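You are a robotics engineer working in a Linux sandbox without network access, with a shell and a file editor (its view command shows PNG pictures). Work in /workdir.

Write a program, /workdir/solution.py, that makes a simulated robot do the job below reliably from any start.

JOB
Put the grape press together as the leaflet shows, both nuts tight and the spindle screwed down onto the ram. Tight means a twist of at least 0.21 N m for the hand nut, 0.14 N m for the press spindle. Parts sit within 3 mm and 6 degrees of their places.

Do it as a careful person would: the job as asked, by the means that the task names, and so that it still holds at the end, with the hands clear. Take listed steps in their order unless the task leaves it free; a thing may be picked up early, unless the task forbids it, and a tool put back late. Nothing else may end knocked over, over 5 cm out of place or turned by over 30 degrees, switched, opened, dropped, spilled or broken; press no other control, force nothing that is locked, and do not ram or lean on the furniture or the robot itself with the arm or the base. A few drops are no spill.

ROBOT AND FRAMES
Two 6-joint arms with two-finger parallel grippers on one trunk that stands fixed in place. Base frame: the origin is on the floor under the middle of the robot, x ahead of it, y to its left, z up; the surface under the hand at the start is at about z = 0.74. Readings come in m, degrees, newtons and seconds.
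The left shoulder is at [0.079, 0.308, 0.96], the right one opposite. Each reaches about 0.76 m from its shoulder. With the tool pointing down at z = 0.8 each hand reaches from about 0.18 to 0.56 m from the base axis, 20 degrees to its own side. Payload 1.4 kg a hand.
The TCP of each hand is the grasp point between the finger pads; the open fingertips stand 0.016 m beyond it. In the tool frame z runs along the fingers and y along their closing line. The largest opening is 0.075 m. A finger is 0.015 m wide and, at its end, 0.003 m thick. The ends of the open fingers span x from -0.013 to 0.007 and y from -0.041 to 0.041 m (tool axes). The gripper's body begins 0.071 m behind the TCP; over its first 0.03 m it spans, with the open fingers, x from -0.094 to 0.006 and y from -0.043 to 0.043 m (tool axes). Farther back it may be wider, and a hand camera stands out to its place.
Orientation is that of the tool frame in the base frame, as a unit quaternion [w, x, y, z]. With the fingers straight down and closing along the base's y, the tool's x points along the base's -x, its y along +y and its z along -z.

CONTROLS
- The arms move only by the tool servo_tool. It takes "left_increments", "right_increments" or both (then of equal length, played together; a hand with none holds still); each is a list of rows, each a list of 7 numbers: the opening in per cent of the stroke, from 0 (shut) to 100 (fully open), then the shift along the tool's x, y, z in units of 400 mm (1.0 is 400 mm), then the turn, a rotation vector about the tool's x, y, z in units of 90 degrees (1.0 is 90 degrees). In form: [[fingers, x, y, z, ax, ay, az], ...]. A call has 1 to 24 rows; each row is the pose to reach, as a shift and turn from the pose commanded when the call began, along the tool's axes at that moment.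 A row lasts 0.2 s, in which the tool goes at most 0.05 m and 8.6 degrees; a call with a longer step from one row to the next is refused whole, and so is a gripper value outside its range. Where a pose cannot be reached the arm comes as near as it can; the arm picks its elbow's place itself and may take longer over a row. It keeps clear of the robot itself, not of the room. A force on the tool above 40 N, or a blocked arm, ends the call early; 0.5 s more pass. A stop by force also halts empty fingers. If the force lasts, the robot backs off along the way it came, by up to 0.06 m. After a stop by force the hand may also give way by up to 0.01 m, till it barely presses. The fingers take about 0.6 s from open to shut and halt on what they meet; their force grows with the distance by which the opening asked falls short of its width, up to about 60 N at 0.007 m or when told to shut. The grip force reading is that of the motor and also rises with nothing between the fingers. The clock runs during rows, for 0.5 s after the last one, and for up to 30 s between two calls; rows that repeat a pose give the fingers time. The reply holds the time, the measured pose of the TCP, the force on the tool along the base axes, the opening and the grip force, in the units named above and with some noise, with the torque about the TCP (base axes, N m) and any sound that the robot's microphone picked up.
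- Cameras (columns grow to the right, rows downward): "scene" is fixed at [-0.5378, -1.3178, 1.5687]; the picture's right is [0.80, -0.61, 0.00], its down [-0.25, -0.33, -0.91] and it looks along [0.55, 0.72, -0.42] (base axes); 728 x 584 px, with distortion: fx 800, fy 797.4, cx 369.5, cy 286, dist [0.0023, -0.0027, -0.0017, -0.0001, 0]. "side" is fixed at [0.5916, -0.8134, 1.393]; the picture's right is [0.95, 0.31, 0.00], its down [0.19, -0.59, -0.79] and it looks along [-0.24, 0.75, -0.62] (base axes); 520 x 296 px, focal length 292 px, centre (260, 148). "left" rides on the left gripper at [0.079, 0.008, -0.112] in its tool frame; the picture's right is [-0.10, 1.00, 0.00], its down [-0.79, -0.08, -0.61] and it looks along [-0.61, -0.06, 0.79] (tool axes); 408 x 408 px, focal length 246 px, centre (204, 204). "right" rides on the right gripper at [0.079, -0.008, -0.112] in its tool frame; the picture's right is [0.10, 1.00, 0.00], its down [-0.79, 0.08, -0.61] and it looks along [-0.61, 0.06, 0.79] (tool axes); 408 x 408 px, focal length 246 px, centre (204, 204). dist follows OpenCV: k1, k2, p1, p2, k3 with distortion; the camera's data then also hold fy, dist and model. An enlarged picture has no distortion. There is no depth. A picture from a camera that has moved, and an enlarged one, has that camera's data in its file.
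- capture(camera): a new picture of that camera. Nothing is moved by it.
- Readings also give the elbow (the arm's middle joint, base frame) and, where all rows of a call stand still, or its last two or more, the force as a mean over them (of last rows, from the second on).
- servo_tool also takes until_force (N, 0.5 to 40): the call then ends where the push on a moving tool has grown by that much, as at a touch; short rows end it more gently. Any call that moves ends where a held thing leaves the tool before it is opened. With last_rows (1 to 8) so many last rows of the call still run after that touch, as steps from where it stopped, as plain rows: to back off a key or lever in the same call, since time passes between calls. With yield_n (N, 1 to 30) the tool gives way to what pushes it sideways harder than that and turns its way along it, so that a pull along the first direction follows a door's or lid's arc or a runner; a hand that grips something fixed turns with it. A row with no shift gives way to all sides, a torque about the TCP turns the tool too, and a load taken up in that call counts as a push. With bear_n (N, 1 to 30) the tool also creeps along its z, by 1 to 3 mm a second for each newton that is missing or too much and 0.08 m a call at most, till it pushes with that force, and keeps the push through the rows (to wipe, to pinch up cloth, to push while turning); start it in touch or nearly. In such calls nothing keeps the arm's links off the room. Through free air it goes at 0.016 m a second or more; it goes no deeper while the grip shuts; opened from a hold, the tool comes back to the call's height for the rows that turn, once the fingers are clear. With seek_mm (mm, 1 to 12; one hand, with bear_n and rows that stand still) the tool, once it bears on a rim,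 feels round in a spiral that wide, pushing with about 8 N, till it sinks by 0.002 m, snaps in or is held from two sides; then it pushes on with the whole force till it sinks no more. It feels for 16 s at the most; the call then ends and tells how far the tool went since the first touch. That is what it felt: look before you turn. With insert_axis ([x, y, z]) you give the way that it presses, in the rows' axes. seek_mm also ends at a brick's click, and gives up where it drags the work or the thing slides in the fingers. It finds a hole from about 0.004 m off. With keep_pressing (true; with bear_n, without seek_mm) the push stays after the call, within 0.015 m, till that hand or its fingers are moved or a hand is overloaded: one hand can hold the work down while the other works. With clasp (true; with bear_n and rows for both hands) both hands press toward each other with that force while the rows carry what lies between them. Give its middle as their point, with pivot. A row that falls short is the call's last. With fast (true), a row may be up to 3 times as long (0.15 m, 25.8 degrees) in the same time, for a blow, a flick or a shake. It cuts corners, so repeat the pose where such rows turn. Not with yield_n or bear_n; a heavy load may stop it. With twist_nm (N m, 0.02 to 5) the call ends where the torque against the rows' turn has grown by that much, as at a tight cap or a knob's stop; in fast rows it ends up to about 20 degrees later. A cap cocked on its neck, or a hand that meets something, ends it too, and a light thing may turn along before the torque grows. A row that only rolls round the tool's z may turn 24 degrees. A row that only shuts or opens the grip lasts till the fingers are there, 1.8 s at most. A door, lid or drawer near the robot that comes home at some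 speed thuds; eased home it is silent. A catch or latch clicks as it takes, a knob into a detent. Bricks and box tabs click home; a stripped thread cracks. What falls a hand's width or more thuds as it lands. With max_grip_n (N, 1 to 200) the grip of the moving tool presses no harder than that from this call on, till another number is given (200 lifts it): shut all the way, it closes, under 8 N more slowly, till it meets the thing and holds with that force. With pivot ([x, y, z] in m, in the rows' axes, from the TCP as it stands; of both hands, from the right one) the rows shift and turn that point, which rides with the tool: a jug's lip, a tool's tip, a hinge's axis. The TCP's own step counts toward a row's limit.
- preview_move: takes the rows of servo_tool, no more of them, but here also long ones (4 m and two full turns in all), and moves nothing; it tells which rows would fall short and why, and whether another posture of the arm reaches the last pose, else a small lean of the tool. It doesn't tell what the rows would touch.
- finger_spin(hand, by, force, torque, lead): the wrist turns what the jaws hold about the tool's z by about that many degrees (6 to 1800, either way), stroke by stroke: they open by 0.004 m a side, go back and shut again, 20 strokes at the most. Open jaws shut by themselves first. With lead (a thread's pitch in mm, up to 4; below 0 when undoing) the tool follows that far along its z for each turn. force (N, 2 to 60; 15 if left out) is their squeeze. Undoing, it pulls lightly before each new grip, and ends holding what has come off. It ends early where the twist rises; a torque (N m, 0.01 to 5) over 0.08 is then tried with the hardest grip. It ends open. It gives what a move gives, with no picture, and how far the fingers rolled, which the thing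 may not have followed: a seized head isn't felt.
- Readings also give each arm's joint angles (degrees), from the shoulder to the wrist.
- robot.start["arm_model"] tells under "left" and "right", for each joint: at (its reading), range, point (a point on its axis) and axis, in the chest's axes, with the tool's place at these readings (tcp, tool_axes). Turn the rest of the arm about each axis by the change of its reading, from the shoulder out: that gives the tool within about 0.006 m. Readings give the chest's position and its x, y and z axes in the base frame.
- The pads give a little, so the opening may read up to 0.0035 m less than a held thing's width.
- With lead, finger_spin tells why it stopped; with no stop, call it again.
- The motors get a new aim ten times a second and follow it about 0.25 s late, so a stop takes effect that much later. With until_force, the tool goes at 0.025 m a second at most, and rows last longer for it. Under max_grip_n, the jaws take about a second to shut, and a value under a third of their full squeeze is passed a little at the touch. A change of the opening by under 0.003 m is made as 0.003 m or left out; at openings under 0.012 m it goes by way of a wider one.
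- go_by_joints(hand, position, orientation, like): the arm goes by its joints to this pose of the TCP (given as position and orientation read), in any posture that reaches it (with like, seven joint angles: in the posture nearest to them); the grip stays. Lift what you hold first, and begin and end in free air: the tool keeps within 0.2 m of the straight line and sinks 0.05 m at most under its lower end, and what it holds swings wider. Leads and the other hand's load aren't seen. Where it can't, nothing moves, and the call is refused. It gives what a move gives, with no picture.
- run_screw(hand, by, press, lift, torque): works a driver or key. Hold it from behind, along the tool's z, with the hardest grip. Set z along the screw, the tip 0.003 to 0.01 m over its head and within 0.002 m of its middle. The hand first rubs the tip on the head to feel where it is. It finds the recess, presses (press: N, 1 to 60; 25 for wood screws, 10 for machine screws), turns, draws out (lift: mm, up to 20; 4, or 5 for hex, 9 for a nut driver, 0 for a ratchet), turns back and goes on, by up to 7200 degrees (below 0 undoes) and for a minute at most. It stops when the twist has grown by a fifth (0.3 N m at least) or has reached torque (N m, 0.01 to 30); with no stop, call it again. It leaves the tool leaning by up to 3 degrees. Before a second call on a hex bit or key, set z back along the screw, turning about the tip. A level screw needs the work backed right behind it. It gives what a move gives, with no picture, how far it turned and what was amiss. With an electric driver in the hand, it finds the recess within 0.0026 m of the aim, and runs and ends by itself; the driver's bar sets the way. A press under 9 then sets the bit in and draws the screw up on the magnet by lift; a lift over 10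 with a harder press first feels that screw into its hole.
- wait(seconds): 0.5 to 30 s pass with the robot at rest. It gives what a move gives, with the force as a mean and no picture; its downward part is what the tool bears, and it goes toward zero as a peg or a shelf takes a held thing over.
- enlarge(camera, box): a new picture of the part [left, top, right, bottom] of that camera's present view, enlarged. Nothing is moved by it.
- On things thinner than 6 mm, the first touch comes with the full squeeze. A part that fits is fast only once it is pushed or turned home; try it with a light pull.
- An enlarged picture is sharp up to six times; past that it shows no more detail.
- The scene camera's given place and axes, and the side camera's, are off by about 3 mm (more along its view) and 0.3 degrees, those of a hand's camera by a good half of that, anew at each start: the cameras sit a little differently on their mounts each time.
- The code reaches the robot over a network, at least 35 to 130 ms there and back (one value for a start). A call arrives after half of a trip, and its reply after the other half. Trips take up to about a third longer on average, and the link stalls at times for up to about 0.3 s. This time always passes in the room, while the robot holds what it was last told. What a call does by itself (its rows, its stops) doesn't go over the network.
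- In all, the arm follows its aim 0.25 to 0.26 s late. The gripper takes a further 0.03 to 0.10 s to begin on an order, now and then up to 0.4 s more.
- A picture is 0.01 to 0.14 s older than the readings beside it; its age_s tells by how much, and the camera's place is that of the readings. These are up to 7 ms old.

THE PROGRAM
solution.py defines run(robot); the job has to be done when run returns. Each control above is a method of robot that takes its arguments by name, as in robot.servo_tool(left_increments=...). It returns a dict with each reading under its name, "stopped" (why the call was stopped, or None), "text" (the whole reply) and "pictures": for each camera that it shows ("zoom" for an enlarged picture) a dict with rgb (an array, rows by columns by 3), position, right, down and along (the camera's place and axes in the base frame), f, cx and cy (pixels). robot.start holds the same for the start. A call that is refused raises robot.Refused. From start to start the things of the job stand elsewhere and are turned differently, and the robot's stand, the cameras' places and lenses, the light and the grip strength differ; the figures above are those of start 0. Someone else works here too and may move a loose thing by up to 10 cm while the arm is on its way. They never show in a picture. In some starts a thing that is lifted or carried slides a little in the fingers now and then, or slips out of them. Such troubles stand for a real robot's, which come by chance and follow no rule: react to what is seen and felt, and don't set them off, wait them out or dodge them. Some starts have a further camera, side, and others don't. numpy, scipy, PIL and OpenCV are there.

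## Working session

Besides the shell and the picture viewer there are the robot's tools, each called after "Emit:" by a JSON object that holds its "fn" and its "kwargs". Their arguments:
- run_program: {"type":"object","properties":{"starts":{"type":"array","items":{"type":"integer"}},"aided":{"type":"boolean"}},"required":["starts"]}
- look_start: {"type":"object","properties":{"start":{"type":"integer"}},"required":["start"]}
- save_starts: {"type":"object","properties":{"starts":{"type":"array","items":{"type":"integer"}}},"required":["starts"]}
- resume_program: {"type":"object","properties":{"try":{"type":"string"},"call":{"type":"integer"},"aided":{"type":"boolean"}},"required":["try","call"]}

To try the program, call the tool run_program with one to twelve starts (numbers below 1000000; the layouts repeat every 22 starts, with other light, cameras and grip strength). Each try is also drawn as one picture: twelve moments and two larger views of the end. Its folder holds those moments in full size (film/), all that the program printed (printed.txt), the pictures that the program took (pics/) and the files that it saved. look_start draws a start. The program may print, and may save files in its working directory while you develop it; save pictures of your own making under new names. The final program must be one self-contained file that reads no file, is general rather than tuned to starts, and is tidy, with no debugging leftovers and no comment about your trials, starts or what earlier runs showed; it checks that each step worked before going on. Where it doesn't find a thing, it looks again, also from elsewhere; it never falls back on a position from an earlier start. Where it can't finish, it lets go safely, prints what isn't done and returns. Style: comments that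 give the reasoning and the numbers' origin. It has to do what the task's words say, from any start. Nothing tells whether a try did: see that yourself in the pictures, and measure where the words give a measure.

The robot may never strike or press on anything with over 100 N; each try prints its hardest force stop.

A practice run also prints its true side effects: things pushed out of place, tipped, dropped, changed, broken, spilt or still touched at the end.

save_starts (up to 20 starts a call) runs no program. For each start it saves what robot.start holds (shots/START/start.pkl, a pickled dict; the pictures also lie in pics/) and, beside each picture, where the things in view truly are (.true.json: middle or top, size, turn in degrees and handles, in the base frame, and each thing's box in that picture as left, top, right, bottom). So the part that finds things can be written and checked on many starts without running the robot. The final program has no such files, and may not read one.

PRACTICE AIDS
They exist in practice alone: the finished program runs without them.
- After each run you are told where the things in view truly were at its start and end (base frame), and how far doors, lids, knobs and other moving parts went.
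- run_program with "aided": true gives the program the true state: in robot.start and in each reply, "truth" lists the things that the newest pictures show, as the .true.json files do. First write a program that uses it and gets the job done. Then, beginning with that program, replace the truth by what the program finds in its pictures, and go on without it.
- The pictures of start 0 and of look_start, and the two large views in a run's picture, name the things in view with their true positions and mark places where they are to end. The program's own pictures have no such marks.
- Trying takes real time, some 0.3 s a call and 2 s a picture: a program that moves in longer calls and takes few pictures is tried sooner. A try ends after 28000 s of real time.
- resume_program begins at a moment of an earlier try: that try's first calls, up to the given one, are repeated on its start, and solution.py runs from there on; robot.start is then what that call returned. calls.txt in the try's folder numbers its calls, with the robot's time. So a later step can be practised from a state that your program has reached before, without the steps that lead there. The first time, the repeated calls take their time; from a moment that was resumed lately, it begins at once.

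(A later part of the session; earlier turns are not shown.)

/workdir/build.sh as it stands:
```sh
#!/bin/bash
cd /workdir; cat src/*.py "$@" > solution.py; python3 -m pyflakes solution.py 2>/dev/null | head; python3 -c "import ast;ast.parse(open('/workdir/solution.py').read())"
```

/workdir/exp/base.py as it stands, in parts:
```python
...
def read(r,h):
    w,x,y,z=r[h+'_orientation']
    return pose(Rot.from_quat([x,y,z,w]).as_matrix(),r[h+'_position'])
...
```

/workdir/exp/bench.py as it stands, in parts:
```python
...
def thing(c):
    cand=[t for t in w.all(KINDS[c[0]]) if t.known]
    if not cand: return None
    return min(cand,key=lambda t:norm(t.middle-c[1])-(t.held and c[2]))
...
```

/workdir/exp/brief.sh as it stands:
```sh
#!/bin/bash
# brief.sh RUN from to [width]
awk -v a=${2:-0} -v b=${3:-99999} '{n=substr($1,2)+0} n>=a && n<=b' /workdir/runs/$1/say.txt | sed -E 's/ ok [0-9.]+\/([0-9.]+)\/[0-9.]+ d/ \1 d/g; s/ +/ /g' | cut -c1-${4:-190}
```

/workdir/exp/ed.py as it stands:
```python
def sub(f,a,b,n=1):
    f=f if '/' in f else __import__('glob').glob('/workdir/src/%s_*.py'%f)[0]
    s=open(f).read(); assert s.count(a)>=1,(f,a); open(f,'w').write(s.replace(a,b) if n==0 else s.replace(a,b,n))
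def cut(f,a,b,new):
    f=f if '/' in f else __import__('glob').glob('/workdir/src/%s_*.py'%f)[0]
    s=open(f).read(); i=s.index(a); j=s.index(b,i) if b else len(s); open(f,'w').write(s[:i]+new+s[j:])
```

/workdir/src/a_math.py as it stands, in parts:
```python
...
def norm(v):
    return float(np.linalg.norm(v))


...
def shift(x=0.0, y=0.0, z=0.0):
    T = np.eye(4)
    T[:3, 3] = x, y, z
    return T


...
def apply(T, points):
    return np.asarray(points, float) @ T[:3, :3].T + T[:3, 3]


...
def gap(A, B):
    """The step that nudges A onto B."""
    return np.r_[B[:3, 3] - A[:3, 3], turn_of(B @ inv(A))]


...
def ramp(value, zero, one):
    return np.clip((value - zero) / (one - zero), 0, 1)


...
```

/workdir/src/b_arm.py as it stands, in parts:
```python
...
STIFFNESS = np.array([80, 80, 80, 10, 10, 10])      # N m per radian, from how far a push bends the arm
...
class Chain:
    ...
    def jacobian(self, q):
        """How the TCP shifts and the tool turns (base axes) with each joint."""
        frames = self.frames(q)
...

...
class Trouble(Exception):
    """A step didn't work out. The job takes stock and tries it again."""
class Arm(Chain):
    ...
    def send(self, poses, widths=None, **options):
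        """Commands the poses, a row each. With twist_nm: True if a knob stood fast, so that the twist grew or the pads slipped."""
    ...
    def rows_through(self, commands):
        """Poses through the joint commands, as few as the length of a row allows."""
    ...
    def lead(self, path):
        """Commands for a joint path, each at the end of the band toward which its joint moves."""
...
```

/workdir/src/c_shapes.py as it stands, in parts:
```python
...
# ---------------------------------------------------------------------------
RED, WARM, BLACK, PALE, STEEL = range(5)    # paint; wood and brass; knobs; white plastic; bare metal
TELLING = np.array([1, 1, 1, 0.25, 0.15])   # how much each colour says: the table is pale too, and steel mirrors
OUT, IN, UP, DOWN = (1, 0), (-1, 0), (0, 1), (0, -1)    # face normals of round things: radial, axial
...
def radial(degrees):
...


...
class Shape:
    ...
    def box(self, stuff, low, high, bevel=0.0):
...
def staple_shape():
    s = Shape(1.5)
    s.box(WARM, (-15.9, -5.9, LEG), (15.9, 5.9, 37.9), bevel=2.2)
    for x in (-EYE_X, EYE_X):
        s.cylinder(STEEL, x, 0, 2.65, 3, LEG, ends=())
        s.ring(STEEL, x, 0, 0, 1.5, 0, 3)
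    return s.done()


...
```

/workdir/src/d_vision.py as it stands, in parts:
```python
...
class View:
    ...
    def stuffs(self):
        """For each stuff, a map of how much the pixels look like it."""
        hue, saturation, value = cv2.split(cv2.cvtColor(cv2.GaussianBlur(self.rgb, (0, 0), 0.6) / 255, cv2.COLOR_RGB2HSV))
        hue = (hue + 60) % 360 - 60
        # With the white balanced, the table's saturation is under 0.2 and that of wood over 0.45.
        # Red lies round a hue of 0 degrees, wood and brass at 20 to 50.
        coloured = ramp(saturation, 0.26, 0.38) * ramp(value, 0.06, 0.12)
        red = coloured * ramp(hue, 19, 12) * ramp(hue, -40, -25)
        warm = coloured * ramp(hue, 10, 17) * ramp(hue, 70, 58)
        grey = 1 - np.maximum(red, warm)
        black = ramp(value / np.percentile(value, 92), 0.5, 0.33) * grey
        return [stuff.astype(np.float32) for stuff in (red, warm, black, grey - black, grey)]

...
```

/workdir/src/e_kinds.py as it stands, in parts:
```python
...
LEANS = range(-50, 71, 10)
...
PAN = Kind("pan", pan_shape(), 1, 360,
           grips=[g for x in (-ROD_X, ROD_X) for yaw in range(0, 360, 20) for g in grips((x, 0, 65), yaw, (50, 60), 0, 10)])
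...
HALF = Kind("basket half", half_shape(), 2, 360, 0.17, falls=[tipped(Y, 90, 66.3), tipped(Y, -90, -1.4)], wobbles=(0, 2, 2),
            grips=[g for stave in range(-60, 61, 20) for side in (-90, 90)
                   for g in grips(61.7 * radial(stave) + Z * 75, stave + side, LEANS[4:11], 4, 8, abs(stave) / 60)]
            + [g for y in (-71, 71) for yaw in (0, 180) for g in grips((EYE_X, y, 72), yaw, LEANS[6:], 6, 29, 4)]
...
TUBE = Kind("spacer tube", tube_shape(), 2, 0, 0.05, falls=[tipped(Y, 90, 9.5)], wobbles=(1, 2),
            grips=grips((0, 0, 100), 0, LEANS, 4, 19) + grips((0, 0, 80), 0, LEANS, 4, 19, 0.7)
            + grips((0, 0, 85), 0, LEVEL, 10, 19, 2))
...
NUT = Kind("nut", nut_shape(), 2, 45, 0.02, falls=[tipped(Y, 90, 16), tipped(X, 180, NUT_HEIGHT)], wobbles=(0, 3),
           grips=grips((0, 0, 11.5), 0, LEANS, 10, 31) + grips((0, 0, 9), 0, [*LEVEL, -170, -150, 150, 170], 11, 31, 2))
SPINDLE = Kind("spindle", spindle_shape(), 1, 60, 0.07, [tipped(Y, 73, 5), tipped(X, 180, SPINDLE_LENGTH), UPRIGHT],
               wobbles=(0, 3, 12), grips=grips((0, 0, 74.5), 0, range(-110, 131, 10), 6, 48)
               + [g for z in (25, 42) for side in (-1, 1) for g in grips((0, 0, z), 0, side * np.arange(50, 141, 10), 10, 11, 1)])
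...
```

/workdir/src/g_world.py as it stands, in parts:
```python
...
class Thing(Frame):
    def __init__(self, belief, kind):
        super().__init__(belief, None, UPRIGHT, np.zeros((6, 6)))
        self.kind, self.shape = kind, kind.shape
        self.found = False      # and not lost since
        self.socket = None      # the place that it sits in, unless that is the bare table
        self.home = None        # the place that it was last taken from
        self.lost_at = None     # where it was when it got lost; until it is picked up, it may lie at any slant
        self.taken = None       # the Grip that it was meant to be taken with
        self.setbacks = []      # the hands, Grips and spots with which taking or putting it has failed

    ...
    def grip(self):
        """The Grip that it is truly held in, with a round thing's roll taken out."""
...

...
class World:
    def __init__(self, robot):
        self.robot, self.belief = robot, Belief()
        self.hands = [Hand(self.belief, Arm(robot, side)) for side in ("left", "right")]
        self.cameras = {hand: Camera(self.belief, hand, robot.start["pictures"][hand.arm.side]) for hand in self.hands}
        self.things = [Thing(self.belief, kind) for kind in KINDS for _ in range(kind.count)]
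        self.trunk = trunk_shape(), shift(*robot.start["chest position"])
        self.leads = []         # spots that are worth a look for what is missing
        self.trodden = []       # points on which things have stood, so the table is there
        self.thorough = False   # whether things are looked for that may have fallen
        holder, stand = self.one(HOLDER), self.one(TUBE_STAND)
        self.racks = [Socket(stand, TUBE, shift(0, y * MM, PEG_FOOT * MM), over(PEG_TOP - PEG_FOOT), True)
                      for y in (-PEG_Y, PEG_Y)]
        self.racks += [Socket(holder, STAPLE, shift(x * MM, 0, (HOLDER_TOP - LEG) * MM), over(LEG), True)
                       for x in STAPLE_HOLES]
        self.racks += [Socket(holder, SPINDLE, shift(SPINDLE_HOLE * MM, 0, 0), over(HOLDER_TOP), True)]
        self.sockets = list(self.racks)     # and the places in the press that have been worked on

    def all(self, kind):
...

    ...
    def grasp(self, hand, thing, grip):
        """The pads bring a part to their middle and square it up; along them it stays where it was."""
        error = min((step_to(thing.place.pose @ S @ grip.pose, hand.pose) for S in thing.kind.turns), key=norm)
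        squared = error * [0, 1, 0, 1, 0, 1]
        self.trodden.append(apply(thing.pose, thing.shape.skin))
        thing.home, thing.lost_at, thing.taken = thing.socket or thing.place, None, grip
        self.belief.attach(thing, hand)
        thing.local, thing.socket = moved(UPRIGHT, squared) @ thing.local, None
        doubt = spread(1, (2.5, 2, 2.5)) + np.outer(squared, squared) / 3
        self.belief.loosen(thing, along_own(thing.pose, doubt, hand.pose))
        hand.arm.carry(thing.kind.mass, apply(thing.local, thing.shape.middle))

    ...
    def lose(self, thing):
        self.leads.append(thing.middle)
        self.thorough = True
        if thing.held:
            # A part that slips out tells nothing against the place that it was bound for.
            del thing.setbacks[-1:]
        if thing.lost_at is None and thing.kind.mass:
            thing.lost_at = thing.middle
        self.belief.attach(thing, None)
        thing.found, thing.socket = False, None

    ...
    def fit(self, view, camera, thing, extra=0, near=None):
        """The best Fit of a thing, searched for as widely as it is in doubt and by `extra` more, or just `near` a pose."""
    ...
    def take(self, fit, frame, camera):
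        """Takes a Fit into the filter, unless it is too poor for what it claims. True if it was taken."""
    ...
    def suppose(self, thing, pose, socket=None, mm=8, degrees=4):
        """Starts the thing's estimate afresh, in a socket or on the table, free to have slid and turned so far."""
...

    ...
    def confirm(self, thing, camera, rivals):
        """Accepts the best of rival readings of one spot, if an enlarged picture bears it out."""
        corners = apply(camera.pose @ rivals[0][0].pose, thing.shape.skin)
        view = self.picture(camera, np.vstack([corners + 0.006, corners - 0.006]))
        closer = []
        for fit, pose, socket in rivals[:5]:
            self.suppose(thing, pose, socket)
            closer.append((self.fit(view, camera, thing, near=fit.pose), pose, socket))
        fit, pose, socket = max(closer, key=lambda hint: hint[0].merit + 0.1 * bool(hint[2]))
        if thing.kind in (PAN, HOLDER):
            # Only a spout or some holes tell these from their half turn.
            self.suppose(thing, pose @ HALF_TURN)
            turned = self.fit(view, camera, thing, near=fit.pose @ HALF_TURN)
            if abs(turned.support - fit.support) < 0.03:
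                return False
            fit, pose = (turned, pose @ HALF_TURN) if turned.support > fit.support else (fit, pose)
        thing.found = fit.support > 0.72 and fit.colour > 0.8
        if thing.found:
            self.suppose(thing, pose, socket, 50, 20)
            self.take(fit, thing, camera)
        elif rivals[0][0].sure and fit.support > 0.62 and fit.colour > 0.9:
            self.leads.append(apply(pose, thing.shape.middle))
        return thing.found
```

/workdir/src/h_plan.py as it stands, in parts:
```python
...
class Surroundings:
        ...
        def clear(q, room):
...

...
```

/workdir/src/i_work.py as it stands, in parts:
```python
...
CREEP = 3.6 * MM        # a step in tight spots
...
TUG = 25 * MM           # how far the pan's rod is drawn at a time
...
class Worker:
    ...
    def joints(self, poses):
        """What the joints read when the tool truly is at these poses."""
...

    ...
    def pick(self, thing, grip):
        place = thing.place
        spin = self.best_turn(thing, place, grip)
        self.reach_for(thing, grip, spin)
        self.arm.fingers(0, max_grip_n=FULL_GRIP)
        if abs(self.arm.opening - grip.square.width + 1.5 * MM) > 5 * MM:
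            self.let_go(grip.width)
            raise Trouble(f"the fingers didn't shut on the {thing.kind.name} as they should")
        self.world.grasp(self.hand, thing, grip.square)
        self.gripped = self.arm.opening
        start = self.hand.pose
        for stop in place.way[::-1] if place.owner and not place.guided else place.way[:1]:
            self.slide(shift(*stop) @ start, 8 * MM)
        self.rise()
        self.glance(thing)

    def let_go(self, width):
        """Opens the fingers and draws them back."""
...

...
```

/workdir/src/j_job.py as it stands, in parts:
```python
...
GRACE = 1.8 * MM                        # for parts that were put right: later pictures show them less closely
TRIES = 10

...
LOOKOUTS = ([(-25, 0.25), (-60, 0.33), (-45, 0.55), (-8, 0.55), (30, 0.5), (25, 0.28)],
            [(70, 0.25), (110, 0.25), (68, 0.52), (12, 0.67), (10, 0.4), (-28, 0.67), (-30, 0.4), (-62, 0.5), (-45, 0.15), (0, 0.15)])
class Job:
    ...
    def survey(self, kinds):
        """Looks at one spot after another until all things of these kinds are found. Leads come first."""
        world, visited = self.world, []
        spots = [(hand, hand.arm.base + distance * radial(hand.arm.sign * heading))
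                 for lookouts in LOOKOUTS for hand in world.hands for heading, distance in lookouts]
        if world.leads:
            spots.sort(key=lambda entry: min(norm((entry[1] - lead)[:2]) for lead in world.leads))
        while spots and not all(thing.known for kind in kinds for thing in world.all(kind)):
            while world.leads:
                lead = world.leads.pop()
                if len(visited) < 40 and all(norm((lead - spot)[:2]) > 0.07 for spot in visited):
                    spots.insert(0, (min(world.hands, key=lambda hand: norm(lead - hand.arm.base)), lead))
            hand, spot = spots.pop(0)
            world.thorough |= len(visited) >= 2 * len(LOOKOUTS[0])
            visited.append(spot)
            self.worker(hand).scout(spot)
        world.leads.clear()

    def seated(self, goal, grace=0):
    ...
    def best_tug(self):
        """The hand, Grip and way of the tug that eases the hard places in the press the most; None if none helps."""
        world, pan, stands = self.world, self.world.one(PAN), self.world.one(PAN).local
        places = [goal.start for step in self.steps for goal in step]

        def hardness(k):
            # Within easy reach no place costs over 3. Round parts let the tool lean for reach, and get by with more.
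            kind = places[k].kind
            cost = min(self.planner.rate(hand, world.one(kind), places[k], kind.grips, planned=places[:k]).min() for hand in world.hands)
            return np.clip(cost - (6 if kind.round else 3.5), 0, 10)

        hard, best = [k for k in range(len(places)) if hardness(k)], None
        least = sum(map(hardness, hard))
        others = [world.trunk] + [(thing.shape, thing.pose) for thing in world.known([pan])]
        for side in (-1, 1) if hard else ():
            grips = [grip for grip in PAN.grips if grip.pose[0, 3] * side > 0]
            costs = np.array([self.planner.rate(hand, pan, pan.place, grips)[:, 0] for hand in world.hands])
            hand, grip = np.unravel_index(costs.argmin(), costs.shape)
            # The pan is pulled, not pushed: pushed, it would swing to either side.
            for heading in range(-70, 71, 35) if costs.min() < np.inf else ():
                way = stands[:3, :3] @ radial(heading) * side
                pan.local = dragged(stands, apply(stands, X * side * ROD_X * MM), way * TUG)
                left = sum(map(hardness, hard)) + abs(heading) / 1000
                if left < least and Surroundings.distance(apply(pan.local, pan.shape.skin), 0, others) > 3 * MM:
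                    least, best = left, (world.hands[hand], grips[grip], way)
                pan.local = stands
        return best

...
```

View /workdir/mine/m.png

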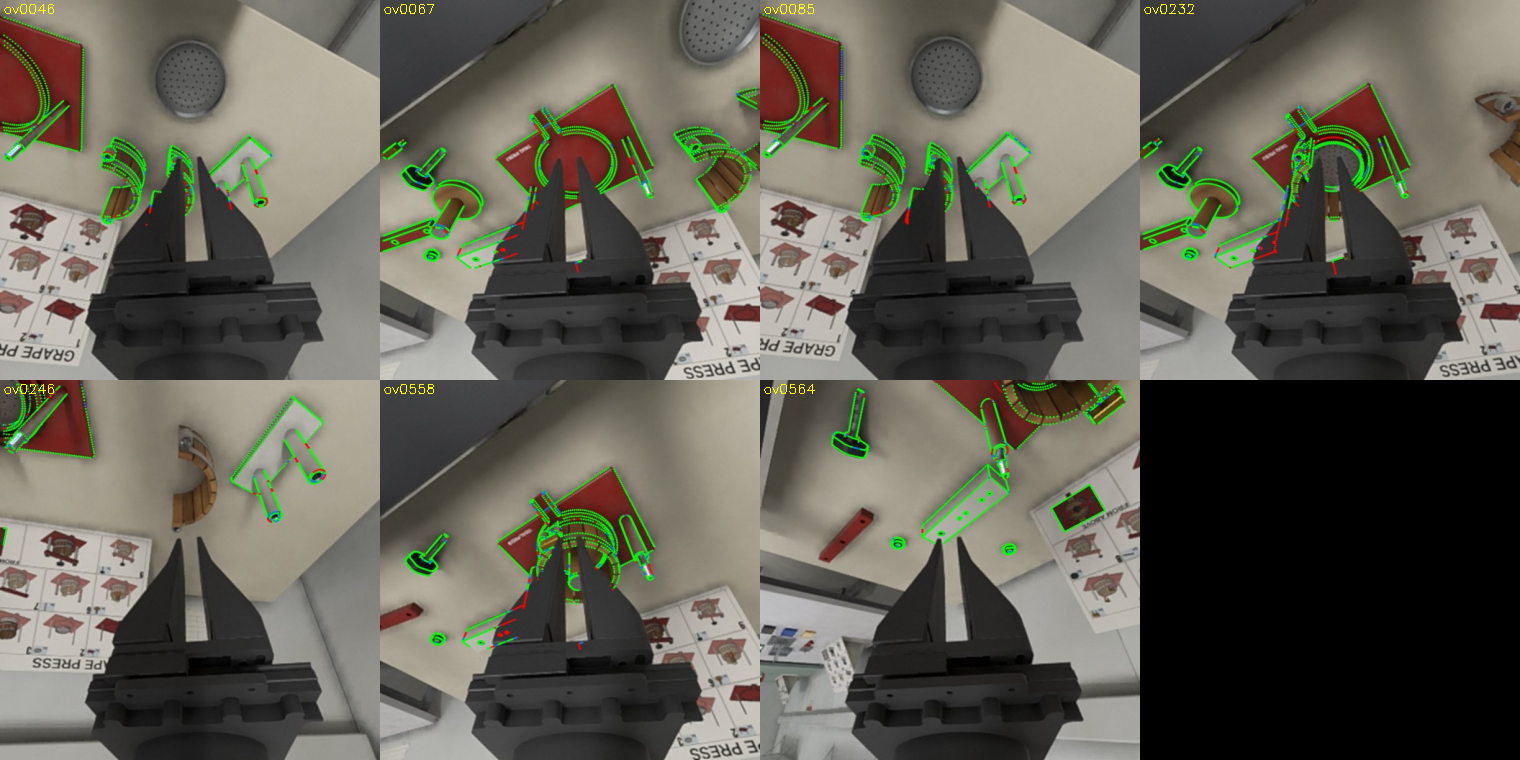

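```bash
cd /workdir; export OMP_NUM_THREADS=1 OPENBLAS_NUM_THREADS=1; mkdir -p old/src033; cp src/* old/src033/; python3 - <<'E'
exec(open('exp/ed.py').read())
sub('c','''RED, WARM, BLACK, PALE, STEEL = range(5)    # paint; wood and brass; knobs; white plastic; bare metal
TELLING = np.array([1, 1, 1, 0.25, 0.15])   # how much each colour says: the table is pale too, and steel mirrors''',
'''RED, WOOD, BRASS, BLACK, PALE, STEEL = range(6)     # the knobs are black, the holders pale
TELLING = np.array([1, 1, 1, 1, 0.25, 0.15])        # how much each colour says: the table is pale too, and steel mirrors''')
sub('c','s.box(WARM, (-15.9','s.box(BRASS, (-15.9')
s=open('src/c_shapes.py').read().replace('WARM','WOOD'); open('src/c_shapes.py','w').write(s)
sub('d','''        # Red lies round a hue of 0 degrees, wood and brass at 20 to 50.''','''        # Red lies round a hue of 0 degrees, wood at 24 to 35 and brass at 38 to 46, but for where it mirrors wood.''')
sub('d','''        grey = 1 - np.maximum(red, warm)
''','''        brass = warm * (0.5 + 0.5 * ramp(hue, 32, 37) * ramp(saturation, 0.36, 0.5))
        grey = 1 - np.maximum(red, warm)
''')
sub('d','(red, warm, black, grey - black, grey)','(red, warm, brass, black, grey - black, grey)')
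sub('g','''        self.thorough = False   # whether things are looked for that may have fallen
''','''        self.thorough = False   # whether things are looked for that may have fallen
        self.lenient = False    # whether a poorer likeness will do, since no better one is to be found
''')
sub('g','''        self.taken = None       # the Grip''','''        self.misses = 0         # how often it wasn't where it had been seen, since it was last in a hand
        self.taken = None       # the Grip''')
sub('g','''        thing.home, thing.lost_at, thing.taken = thing.socket or thing.place, None, grip
''','''        thing.home, thing.lost_at, thing.misses, thing.taken = thing.socket or thing.place, None, 0, grip
''')
sub('g','''        self.thorough = True
        if thing.held:''','''        self.thorough = True
        thing.misses += not thing.held
        if thing.held:''')
cut('g','''        thing.found = fit.support > 0.72''','''        return thing.found''','''        # Look-alikes reach a support of 0.8 at the most, and 0.7 for the kinds whose dark or mirroring edges show poorly.
        needed = min((0.72 if thing.kind in (PAN, TUBE, NUT, SPINDLE) else 0.83) + 0.03 * thing.misses, 0.86)
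        thing.found = fit.support > (0.72 if self.lenient else needed) and fit.colour > 0.77
        if thing.found:
            self.suppose(thing, pose, socket, 50, 20)
            self.take(fit, thing, camera)
        elif fit.support > (0.62 if rivals[0][0].sure else 0.68) and fit.colour > 0.8:
            self.leads.append(apply(pose, thing.shape.middle))
''')
sub('j','''        world, visited = self.world, []
''','''        world, visited = self.world, []
        wanted = [thing for kind in kinds for thing in world.all(kind)]
''')
sub('j','''        while spots and not all(thing.known for kind in kinds for thing in world.all(kind)):''','''        while spots and not all(thing.known for thing in wanted):''')
sub('j','''            world.thorough |= len(visited) >= 2 * len(LOOKOUTS[0])
''','''            world.lenient = len(visited) >= 2 * len(LOOKOUTS[0]) + 4
            world.thorough |= len(visited) >= 2 * len(LOOKOUTS[0])
''')
sub('j','''        world.leads.clear()
''','''        if all(thing.known for thing in world.things):
            world.leads.clear()
''')
sub('j','TRIES = 10','TRIES = 14')
sub('i','''            self.let_go(grip.width)
            raise Trouble(f"the fingers didn't shut on the {thing.kind.name} as they should")
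        self.world.grasp''','''            self.let_go(grip.width)
            if not thing.socket:
                self.world.lose(thing)
            raise Trouble(f"the fingers didn't shut on the {thing.kind.name} as they should")
        self.world.grasp''')
cut('i','''        start = self.hand.pose
        # The pan slides''','''        pan.local = dragged''','''        start, drawn, force = self.hand.pose, 0 * Z, 3
        # The pan slides at some 10 N. The joints are commanded as far ahead as that force bends them, so that
        # it acts along the table and a little upward, and doesn't press the pan down.
        while norm(drawn) < TUG and force < 22:
            q = self.joints(shift(*drawn + way * CREEP) @ start)
            bend = (way + 0.2 * Z) * force @ self.arm.jacobian(q)[:3] / STIFFNESS
            self.arm.send(self.arm.rows_through([self.arm.lead([q])[-1] + bend]))
            before, drawn = drawn, gap(start, self.hand.pose)[:3] * (X + Y)
            force += 2 * ((drawn - before) @ way < CREEP / 2)
''')
E
cat exp/ed.py; grep -n "WARM" src/* exp/*.py | head; ./build.sh exp/dbg.py; grep -n "return thing.found" -B9 -A2 src/g_world.py | tail -8; exp/brief.sh 033_start15 165 226 170 | grep -v "settle\|travel"
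```

```text
def sub(f,a,b,n=1):
    f=f if '/' in f else __import__('glob').glob('/workdir/src/%s_*.py'%f)[0]
    s=open(f).read(); assert s.count(a)>=1,(f,a); open(f,'w').write(s.replace(a,b) if n==0 else s.replace(a,b,n))
def cut(f,a,b,new):
    f=f if '/' in f else __import__('glob').glob('/workdir/src/%s_*.py'%f)[0]
    s=open(f).read(); i=s.index(a); j=s.index(b,i) if b else len(s); open(f,'w').write(s[:i]+new+s[j:])
exp/t_z4.py:4:    s.cylinder(WARM, 0, 0, R, z0, z1, ends=(DOWN,)); s.arc(Z*zt,rt,OUT,UP)
exp/t_z4.py:5:    s.ring(WARM, 0, 0, 0, 47.5, 0, 16); s.cylinder(WARM, 0, 0, rs, 16, zc, ends=(DOWN,)); s.cylinder(STEEL, 0, 0, rc, zc, 99,ends=(DOWN,UP))
499-        needed = min((0.72 if thing.kind in (PAN, TUBE, NUT, SPINDLE) else 0.83) + 0.03 * thing.misses, 0.86)
500-        thing.found = fit.support > (0.72 if self.lenient else needed) and fit.colour > 0.77
501-        if thing.found:
502-            self.suppose(thing, pose, socket, 50, 20)
503-            self.take(fit, thing, camera)
504-        elif fit.support > (0.62 if rivals[0][0].sure else 0.68) and fit.colour > 0.8:
505-            self.leads.append(apply(pose, thing.shape.middle))
506:        return thing.found
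[165] study pan 0.92 d0.6, dish 1.00 d0.3, z:pan 0.95 d0.1, z:dish 1.00 d0.2 miss(-0.7 -0.2 -0.3|-0.1 0.1 0.0) err[-0.9 0.3 -0.8] t0
[165] SURVEY missing []
[165] SURVEY missing []
[165] GOAL basket half
[165] SURVEY missing []
[165] PICK left basket half at [266.2 631.9 782.6] cost 0.8 t=321
[172] study half 0.95 d4.5, z:half 0.96 d0.2 tilt0
[175] study half 0.96 d1.4, z:half 0.97 d0.1 tilt0
[180] study half 0.98 d5.6, z:half 0.98 d0.4 tilt1
[180] held (1.4 -0.5 1.5|0.3 0.2 4.8) open 7.9 tilt 10
[180] PUT left basket half pan [269.2 342.4 752.4] t=351
[188] study pan 0.91 d2.2, half 0.97 d0.1, z:pan 0.87 d0.3, z:half 0.95 d0.1 miss(12.5 4.5 105.4|0.4 -1.2 0.4) err[ 0.6 0.1 -0.5] t1
[191] study pan 0.92 d0.4, half 0.98 d0.0, z:pan 0.87 d0.2, z:half 0.95 d0.1 miss(12.3 1.7 93.8|0.2 -0.3 -0.1) err[ 0.5 0.1 -0.5] t0
[194] study pan 0.92 d0.7, half 0.98 d0.0, z:pan 0.90 d0.1, z:half 0.96 d0.2 miss(14.0 0.8 26.9|0.2 -0.4 0.2) err[-0.2 -1.1 -0.4] t0
[201] creep [ 0. 0. 12.5] 4 lag -0.0 (0.5 -0.1 -0.0|0.0 -0.2 0.1)
[203] study pan 0.90 d0.1, half 0.98 d0.0, z:pan 0.89 d0.2, z:half 0.96 d0.1 miss(12.4 -0.2 13.8|-0.0 -0.2 0.4) err[ 0.7 -1.2 -0.6] t0
[207] creep [ 9.7 7. -0. ] 4 lag 1.0 (0.5 0.9 -0.3|-0.0 0.0 0.0)
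[209] study pan 0.93 d0.7, half 0.98 d0.1, z:pan 0.89 d0.1, z:half 0.96 d0.0 miss(1.2 0.1 13.7|0.1 -0.1 0.2) err[ 0.5 -1.4 -0.7] t0
[216] creep [ 0. 0. 12.5] 4 lag -0.1 (0.2 0.1 -0.1|-0.0 -0.0 0.1)
[218] study pan 0.92 d0.4, half 0.97 d0.0, z:pan 0.92 d0.2, z:half 0.95 d0.0 miss(-0.5 0.7 0.9|0.1 0.0 0.1) err[ 0.4 -0.7 -1.6] t0
[219] creep [0. 0. 3.] 1 lag 1.4 (1.0 -0.0 1.4|0.1 -0.2 -0.2)
[219] lower True (1.0 -0.0 0.4|0.1 -0.2 -0.2)
[224] study pan 0.90 d0.8, half 0.93 d0.8, z:pan 0.88 d0.1, z:half 0.95 d0.2 miss(1.2 -0.5 -0.4|-0.0 -0.3 -1.4) err[ 0.5 -0. -0.8] t0
[225] PICK left basket half at [298.3 362.3 794.9] cost 0.8 t=410
```

```bash
cd /workdir; for f in runs/02[4-8]_*/say.txt runs/033*/say.txt; do awk '/PICK .* basket half/{p=1;c=$(NF-1)} p&&/ held /{print $0, "c"c; p=0}' $f; done | sed -E 's/.*held //' | awk '{print $(NF-1), $0}' | sort -n | cut -d' ' -f2- | awk '{printf "%s%s", $0, (NR%2?"   ||   ":"\n")}' | sed 's/open //g; s/tilt /t/g'
```

```text
(1.0 -0.5 1.0|0.4 0.3 5.4) 8.2 t9 c0.8   ||   (0.3 -0.7 2.9|-0.2 -0.8 5.4) 8.3 t10 c0.8
(0.4 -0.7 -0.3|0.3 0.2 5.1) 8.0 t10 c0.8   ||   (0.9 -0.5 1.6|-0.2 -0.5 5.0) 8.3 t10 c0.8
(1.0 -0.6 0.3|-0.2 0.8 4.4) 8.0 t10 c0.8   ||   (1.4 -0.5 1.5|0.3 0.2 4.8) 7.9 t10 c0.8
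(0.3 0.6 1.2|0.4 -0.1 -5.7) 7.9 t11 c0.8   ||   (1.3 -0.7 1.2|0.1 0.1 4.3) 7.9 t11 c0.8
(0.1 1.6 -3.1|9.6 -5.2 3.1) 27.6 t19 c6.7   ||   (1.9 -1.0 2.6|-0.3 0.6 2.6) 7.8 t19 c0.9
(-0.0 -0.9 -0.9|-0.2 0.2 1.8) 7.0 t20 c0.9   ||   (-0.2 -0.8 1.3|0.3 -0.0 3.7) 7.6 t20 c0.2
(-0.2 0.8 -0.6|-0.2 0.5 -2.5) 7.2 t20 c0.9   ||   (-0.8 -0.7 -0.1|0.5 -0.3 3.7) 7.6 t20 c0.9
(-1.1 -0.5 -2.4|0.4 -0.1 3.3) 7.5 t20 c0.2   ||   (-5.3 -0.4 -20.1|2.9 0.5 -0.9) 6.1 t20 c0.9
(0.2 0.9 -1.2|-0.1 0.3 -2.1) 7.1 t20 c0.9   ||   (0.3 -0.6 0.4|0.0 0.3 3.7) 7.7 t20 c0.9
(0.5 0.9 0.1|0.2 0.3 -3.5) 7.5 t20 c0.9   ||   (0.6 -0.9 0.6|-0.6 0.3 2.7) 7.6 t20 c0.9
(0.6 0.9 1.1|0.3 0.2 -3.8) 7.6 t20 c0.9   ||   (0.7 0.6 1.9|0.2 0.4 -3.8) 7.6 t20 c0.9
(0.8 -0.7 -0.2|-0.3 -0.1 3.2) 7.5 t20 c0.2   ||   (0.8 -0.9 0.9|-0.3 0.2 2.5) 7.6 t20 c0.2
(0.8 0.9 0.6|0.5 0.4 -3.1) 7.7 t20 c0.9   ||   (1.0 1.0 -1.1|0.7 -0.4 -1.6) 7.1 t20 c0.9
(1.1 -0.6 2.0|0.6 -0.6 7.1) 8.2 t20 c0.9   ||   (1.1 -1.0 -0.1|-0.8 0.6 2.5) 7.1 t20 c0.9
(1.4 1.0 -1.0|0.1 0.2 -1.4) 7.1 t20 c0.9   ||   (1.5 -0.8 1.2|-0.8 0.5 2.8) 7.6 t20 c0.9
(1.7 -0.8 -0.5|-0.5 0.1 2.6) 7.6 t20 c0.9   ||   (1.7 -0.9 1.2|-1.0 0.5 1.9) 7.3 t20 c0.9
(1.7 0.9 1.4|0.8 -0.1 -3.2) 7.6 t20 c0.9   ||   (1.7 1.0 1.2|0.3 0.2 -2.9) 7.6 t20 c0.2
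(1.9 0.9 0.2|0.7 0.7 -2.4) 7.3 t20 c0.9   ||   (2.2 -0.7 2.3|-0.6 0.2 2.8) 7.6 t20 c0.9
(2.4 1.0 3.6|0.8 0.4 -2.7) 7.8 t20 c0.9   ||   (2.8 1.3 -0.2|1.0 0.3 -1.4) 7.3 t20 c0.9
(0.2 -0.7 1.8|-0.6 0.1 1.2) 7.1 t21 c0.9   ||   (1.8 -1.1 -1.7|-1.8 0.2 -1.5) 7.3 t29 c1.0
(-0.3 0.8 -0.6|-0.1 -0.4 -1.4) 7.2 t30 c1.0   ||   (-0.4 -0.9 0.2|-0.3 0.2 0.5) 7.2 t30 c1.0
(0.2 0.9 0.3|0.2 0.2 -0.7) 7.3 t30 c1.0   ||   (0.4 0.9 -1.9|0.8 0.1 -0.4) 7.0 t30 c1.0
(0.5 -0.7 0.1|-0.0 0.0 1.4) 7.2 t30 c0.3   ||   (0.5 -0.8 0.6|0.6 -0.4 2.7) 7.5 t30 c1.0
(0.5 1.0 0.9|1.6 0.0 1.1) 7.1 t30 c1.0   ||   (1.1 1.0 1.2|1.2 0.5 -0.1) 7.1 t30 c0.3
(1.2 -0.9 -0.1|-1.5 0.1 -0.0) 7.0 t30 c1.0   ||   (1.3 -1.0 0.6|-1.0 0.2 0.5) 7.1 t30 c1.0
(2.0 1.0 -0.1|0.9 0.2 -0.5) 7.2 t30 c1.0   ||   (2.1 -1.1 -1.3|-2.3 0.3 -1.4) 7.3 t30 c0.6
(2.7 0.9 0.3|2.8 0.1 0.4) 7.4 t30 c1.3   ||   (2.9 -1.4 0.5|-2.1 0.4 0.2) 7.4 t30 c1.0
(-0.2 1.0 -1.7|0.5 -0.3 -0.9) 6.9 t31 c0.3   ||   (-0.4 -0.8 -1.9|-0.6 -0.6 0.5) 6.9 t31 c1.0
(-1.5 0.8 0.4|-0.2 -0.3 -2.7) 7.6 t31 c0.3   ||   (0.0 -0.8 0.9|0.2 -0.1 1.7) 7.1 t31 c1.0
(0.5 0.8 0.8|0.8 -0.1 -0.7) 7.0 t31 c1.0   ||   (0.7 -0.8 1.0|-0.4 -0.1 0.8) 7.3 t31 c0.3
(0.9 0.9 -0.6|1.2 0.2 0.6) 7.2 t31 c1.3   ||   (1.1 1.0 -1.6|1.6 -0.3 0.7) 7.0 t31 c1.0
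(1.4 -0.9 0.3|-1.3 0.2 0.2) 7.2 t31 c1.0   ||   (1.9 1.2 -2.1|2.5 0.9 0.6) 7.3 t31 c0.6
(2.0 -1.0 1.2|-1.9 0.8 0.3) 7.4 t31 c1.3   ||   (3.1 -1.1 -0.2|-2.3 0.1 -1.2) 7.4 t31 c1.3
(5.4 1.3 0.3|3.9 1.1 2.1) 7.7 t31 c0.3   ||   (0.0 -0.8 0.6|-0.2 -0.4 0.3) 7.1 t32 c1.0
(1.1 -1.1 0.6|-2.3 -4.7 -1.4) 7.1 t37 c1.3   ||   (-0.2 -1.4 0.5|-1.0 -0.1 -0.6) 7.5 t40 c0.7
(0.9 -1.2 1.5|-0.9 0.1 -0.8) 7.6 t40 c1.1   ||   (-0.1 1.2 -0.4|0.9 0.4 0.1) 7.5 t41 c1.4
(-0.2 1.8 -0.2|3.8 -3.1 0.6) 8.4 t41 c1.5   ||   (1.4 -1.1 0.8|-1.8 0.3 -1.5) 7.6 t41 c1.1
(1.0 1.5 -2.6|5.8 0.1 2.3) 8.1 t50 c0.8   ||   (-0.2 -1.9 -1.6|-4.8 -1.2 0.0) 8.4 t61 c4.2
```

```bash
cd /workdir; export OMP_NUM_THREADS=1 OPENBLAS_NUM_THREADS=1; python3 - <<'E'
exec(open('exp/ed.py').read())
sub('e','''            grips=[g for stave in range(-60, 61, 20) for side in (-90, 90)
                   for g in grips(61.7 * radial(stave) + Z * 75, stave + side, LEANS[4:11], 4, 8, abs(stave) / 60)]''',
'''            # The more upright the tool, the farther back along the curved wall its pads come to bear.
            grips=[g for stave in range(-60, 61, 20) for side in (-1, 1) for lean in LEANS[4:11]
                   for g in grips(61 * radial(stave) + Z * 75, stave + side * min(96.5 - lean / 5, 96), [lean], 4, 8, abs(stave) / 60)]''')
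E
./build.sh exp/dbg.py; cat exp/bench.py | head -70; (timeout 550 python3 exp/bench.py 033_start19 0 63 > /tmp/o1 2>&1 & timeout 550 python3 exp/bench.py 033_start17 302 410 > /tmp/o2 2>&1; wait); tail -3 /tmp/o1 /tmp/o2; grep -E "confirm.*(True|staple)" /tmp/b_033_start19/say.txt | cut -c1-130; grep -o "z:stap [a-zA-Z]* [0-9./]*" /tmp/b_033_start17/say.txt | awk '{printf "%s %s  ",$2,$3}'
```

```text
# bench.py RUN [from to] : open-loop replay of the vision events of a run with the present sources
import sys,os,glob,pickle,json,time
run_name=[a for a in sys.argv[1:] if 'start' in a][0]; nums=[int(a) for a in sys.argv[1:] if a.isdigit()]; LO,HI=(nums+[0,99999][len(nums):])
D='/workdir/runs/'+run_name; O='/tmp/b_'+run_name; os.makedirs(O,exist_ok=True); os.chdir(O)
for f in glob.glob('ov*.jpg'): os.remove(f)
exec(''.join(open(f).read() for f in sorted(glob.glob('/workdir/src/*.py')))+open('/workdir/exp/dbg.py').read())
for a in sys.argv[1:]:
    if a.endswith('.py') and 'bench' not in a: exec(open('/workdir/'+a).read())
F=[f for f in sorted(glob.glob(D+'/pics/*.png'),key=lambda f:int(f.split('/')[-1].split('_')[0])) if '/000_' not in f]; st,events=pickle.load(open(D+'/events.pkl','rb'))
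class Rb:
    start=st
    def get(s,p): G['call']=p[3]; return dict(p[1],rgb=cv2.imread(F[p[0]])[...,::-1])
    def capture(s,camera):
        c=[p for p in s.pics if p[2] is None]; p=c[min(s.n,len(c)-1)]; s.n+=1; s.whole=s.get(p); return {'pictures':{camera:s.whole}}
    def enlarge(s,camera,box):
        c=[p for p in s.pics if p[2] is not None]; d=lambda p:np.abs(np.subtract(p[2],box)).max()
        if c and d(min(c,key=d))<(0.3 if s.name=='search' else 9)*(box[2]-box[0]): return {'pictures':{'zoom':s.get(min(c,key=d))}}
        p=s.whole; k=408/(box[2]-box[0]); im=cv2.resize(p['rgb'][box[1]:box[3],box[0]:box[2]],(408,408),interpolation=cv2.INTER_CUBIC)
        return {'pictures':{'zoom':dict(p,rgb=im,f=p['f']*k,cx=(p['cx']-box[0])*k,cy=(p['cy']-box[1])*k)}}
R=Rb(); job=None if os.environ.get('SNAP') else Job(R); G['inev']=1; t0=time.time(); first=0
snaps=sorted(f for f in glob.glob('/tmp/snap_%s_*.pkl'%run_name) if int(f[-8:-4])<=LO)
if snaps and LO: job=restore(open(snaps[-1],'rb').read(),R); first=int(snaps[-1][-8:-4]); G['job']=job
if os.environ.get('SNAP'): job=restore(open(D+'/job%04d.pkl'%int(os.environ['SNAP']),'rb').read(),R); G['job']=job; first=int(os.environ.get('FIRST',os.environ['SNAP']))
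for t in job.world.things: t.shape=t.kind.shape; t.__dict__.setdefault('setbacks',[]); t.__dict__.setdefault('taken',None)
job.world.trunk=trunk_shape(),job.world.trunk[1]
w=job.world
def thing(c):
    cand=[t for t in w.all(KINDS[c[0]]) if t.known]
    if not cand: return None
    return min(cand,key=lambda t:norm(t.middle-c[1])-(t.held and c[2]))
def place(c):
    if c is None: return None
    if c[0]=='table': return Socket(None,KINDS[c[1]],c[2])
    if c[0]=='rack': return w.racks[c[1]]
    g=job.steps[c[1]][c[2]]; return g.start if c[0]=='start' else g
last=None
for e in events:
    if e['call']<first or e['call']>HI: continue
    if e['name']=='study' and not e['thing'][2] and last!='study' and last!='release' and not LO: snapshot(job,'/tmp/snap_%s_%04d.pkl'%(run_name,e['call']))
    last=e['name']
    if e['name']=='look' and not LO: snapshot(job,'/tmp/snap_%s_%04d.pkl'%(run_name,e['call']))
    if e['name']=='search' and all(t.known for t in w.things): continue
    for h,(q,read,o) in zip(w.hands,e['arms']): h.arm.q,h.arm.read,h.arm.opening=q,read,o
    R.pics,R.n,R.name=e['pics'],0,e['name']; G['call']=e['call']; G['truth']=e['truth']; hand=w.hands[e.get('side')=='right']
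    t=thing(e['thing']) if 'thing' in e else 1
    if t is None: say('no thing',e['name'],KINDS[e['thing'][0]].name); continue
    try:
        if e['name']=='look': w.look(hand)
        elif e['name']=='search': w.search(hand); say('search: missing',[t.kind.name for t in w.things if not t.known])
        elif e['name']=='study': job.workers[hand].study(t,place(e['place']))
        elif e['name']=='glance': job.workers[hand].glance(t,place(e['place']))
        elif e['name']=='bed': w.bed(t,place(e['place']))
        elif e['name']=='grasp': say('PICK',t.kind.name); w.grasp(hand,t,Grip(e['grip'],0))
        elif e['name']=='release': say('RELEASE',t.kind.name); w.release(t,place(e['place']))
    except Trouble: pass
flush_pic(); print('%.0f s'%(time.time()-t0))
[8]   confirm basket half True 1.00/0.86/0.98 z 0.99/0.99 [677. 313. 783.] tilt 0 [ 17.4 -28.8   0.6] WRONG
[12]   confirm strainer dish True 1.00/0.90/0.98 z 1.00/0.98 [324. 229. 749.] tilt 0 [ 9.4 -1.8  1. ] 
[13]   confirm spacer holder True 1.00/0.89/0.99 z 0.90/0.99 [390. 402. 767.] tilt 0 [23.3 -5.   2.4] 
[14]   confirm spacer tube True 0.63/0.92/0.94 z 0.87/0.96 [424. 390. 813.] tilt 0 [22.8 -7.4  0.9] 
[17]   confirm nut True 0.84/0.93/0.99 z 0.90/0.99 [ 421. -402.  750.] tilt 0 [-37.2 -12.4   0.9] WRONG
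[18]   confirm nut True 1.00/0.77/0.72 z 0.74/0.97 [ 505. -458.  757.] tilt 1 [-45.5   3.8   8. ] WRONG
[19]   confirm staple True 1.00/1.00/0.99 z 0.99/0.98 [ 298. -121.  759.] tilt 0 [-14.6   2.7   0.1] 
[24]   confirm pan True 0.94/0.95/1.00 z 0.97/1.00 [484. -39. 825.] tilt 0 [  6.1 -18.5   0.4] 
[34]   confirm ram True 1.00/0.98/1.00 z 0.88/1.00 [ 331. -236.  790.] tilt 0 [ 7.6 -2.2 -0.5] 
[35]   confirm crossbar True 1.00/1.00/0.99 z 1.00/0.99 [ 347. -459.  751.] tilt 0 [ 8.2 -2.1  0. ] 
[38]   confirm staple False 1.00/0.88/0.94 z 0.52/0.72 [ 597. -464.  746.] tilt 90 [ 32.3 -47.5 -13.3] 
[38]   confirm staple False 0.87/0.71/0.91 z 0.28/0.85 [ 331. -130.  746.] tilt 90 [ 18.3  -6.5 -13. ] WRONG
[42]   confirm leaflet True 1.00/1.00/0.98 z 1.00/0.98 [ 776. -112.  873.] tilt 60 None 
[42]   confirm basket half True 0.98/0.97/0.90 z 0.89/0.86 [516. 189. 781.] tilt 0 [ 5.6  2.3 -0.6] 
[52]   confirm spacer tube True 0.93/0.78/0.93 z 0.92/0.93 [338. 417. 813.] tilt 0 [4.  1.  0.9] 
[62]   confirm parts holder True 1.00/0.88/0.95 z 0.92/0.93 [ 543. -296.  762.] tilt 0 [-3.5 -6.6  2.3] 
[63]   confirm spindle True 0.95/0.80/0.99 z 0.83/0.98 [ 497. -310.  758.] tilt 72 [-5.3 -6.3  1.7] 
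[63]   confirm staple False 0.67/0.84/0.98 z 0.58/0.97 [ 560. -423.  759.] tilt 0 [-4.8 -7.4 -0.4] WRONG
ok 1.00/1.00/0.99  ok 1.00/1.00/0.99  ok 0.77/0.98/0.96  ok 0.77/0.92/0.93  ok 0.77/0.93/0.81  ok 0.77/0.98/0.74  ok 0.42/1.00/0.71  ok 1.00/0.91/0.97  ok 1.00/0.88/0.97  ok 0.63/1.00/0.97  ok 0.62/1.00/0.88  ok 0.62/1.00/0.87  ok 0.62/1.00/0.87  ok 0.62/1.00/0.87  ok 1.00/1.00/0.94  tail: option used in invalid context -- 3
```

```bash
cd /workdir; python3 - <<'E'
exec(open('exp/ed.py').read())
sub('g','''        thing.found = fit.support > (0.72 if self.lenient else needed) and fit.colour > 0.77
''','''        thing.found = (fit.support > needed and fit.colour > 0.77) or (self.lenient and fit.support > 0.72 and fit.colour > 0.68)
''')
E
python3 exp/mkdrop.py 36:half,staple 2:tube,spindle; ./build.sh exp/dbg.py exp/drop.py
```

```text
{(0.29, 0.42, 0.99, 0.3, -0.15, 0.99): ['half', 'staple'], (0.24, 0.5, 0.96, 0.32, -0.08, 0.96): ['tube', 'spindle']}
```

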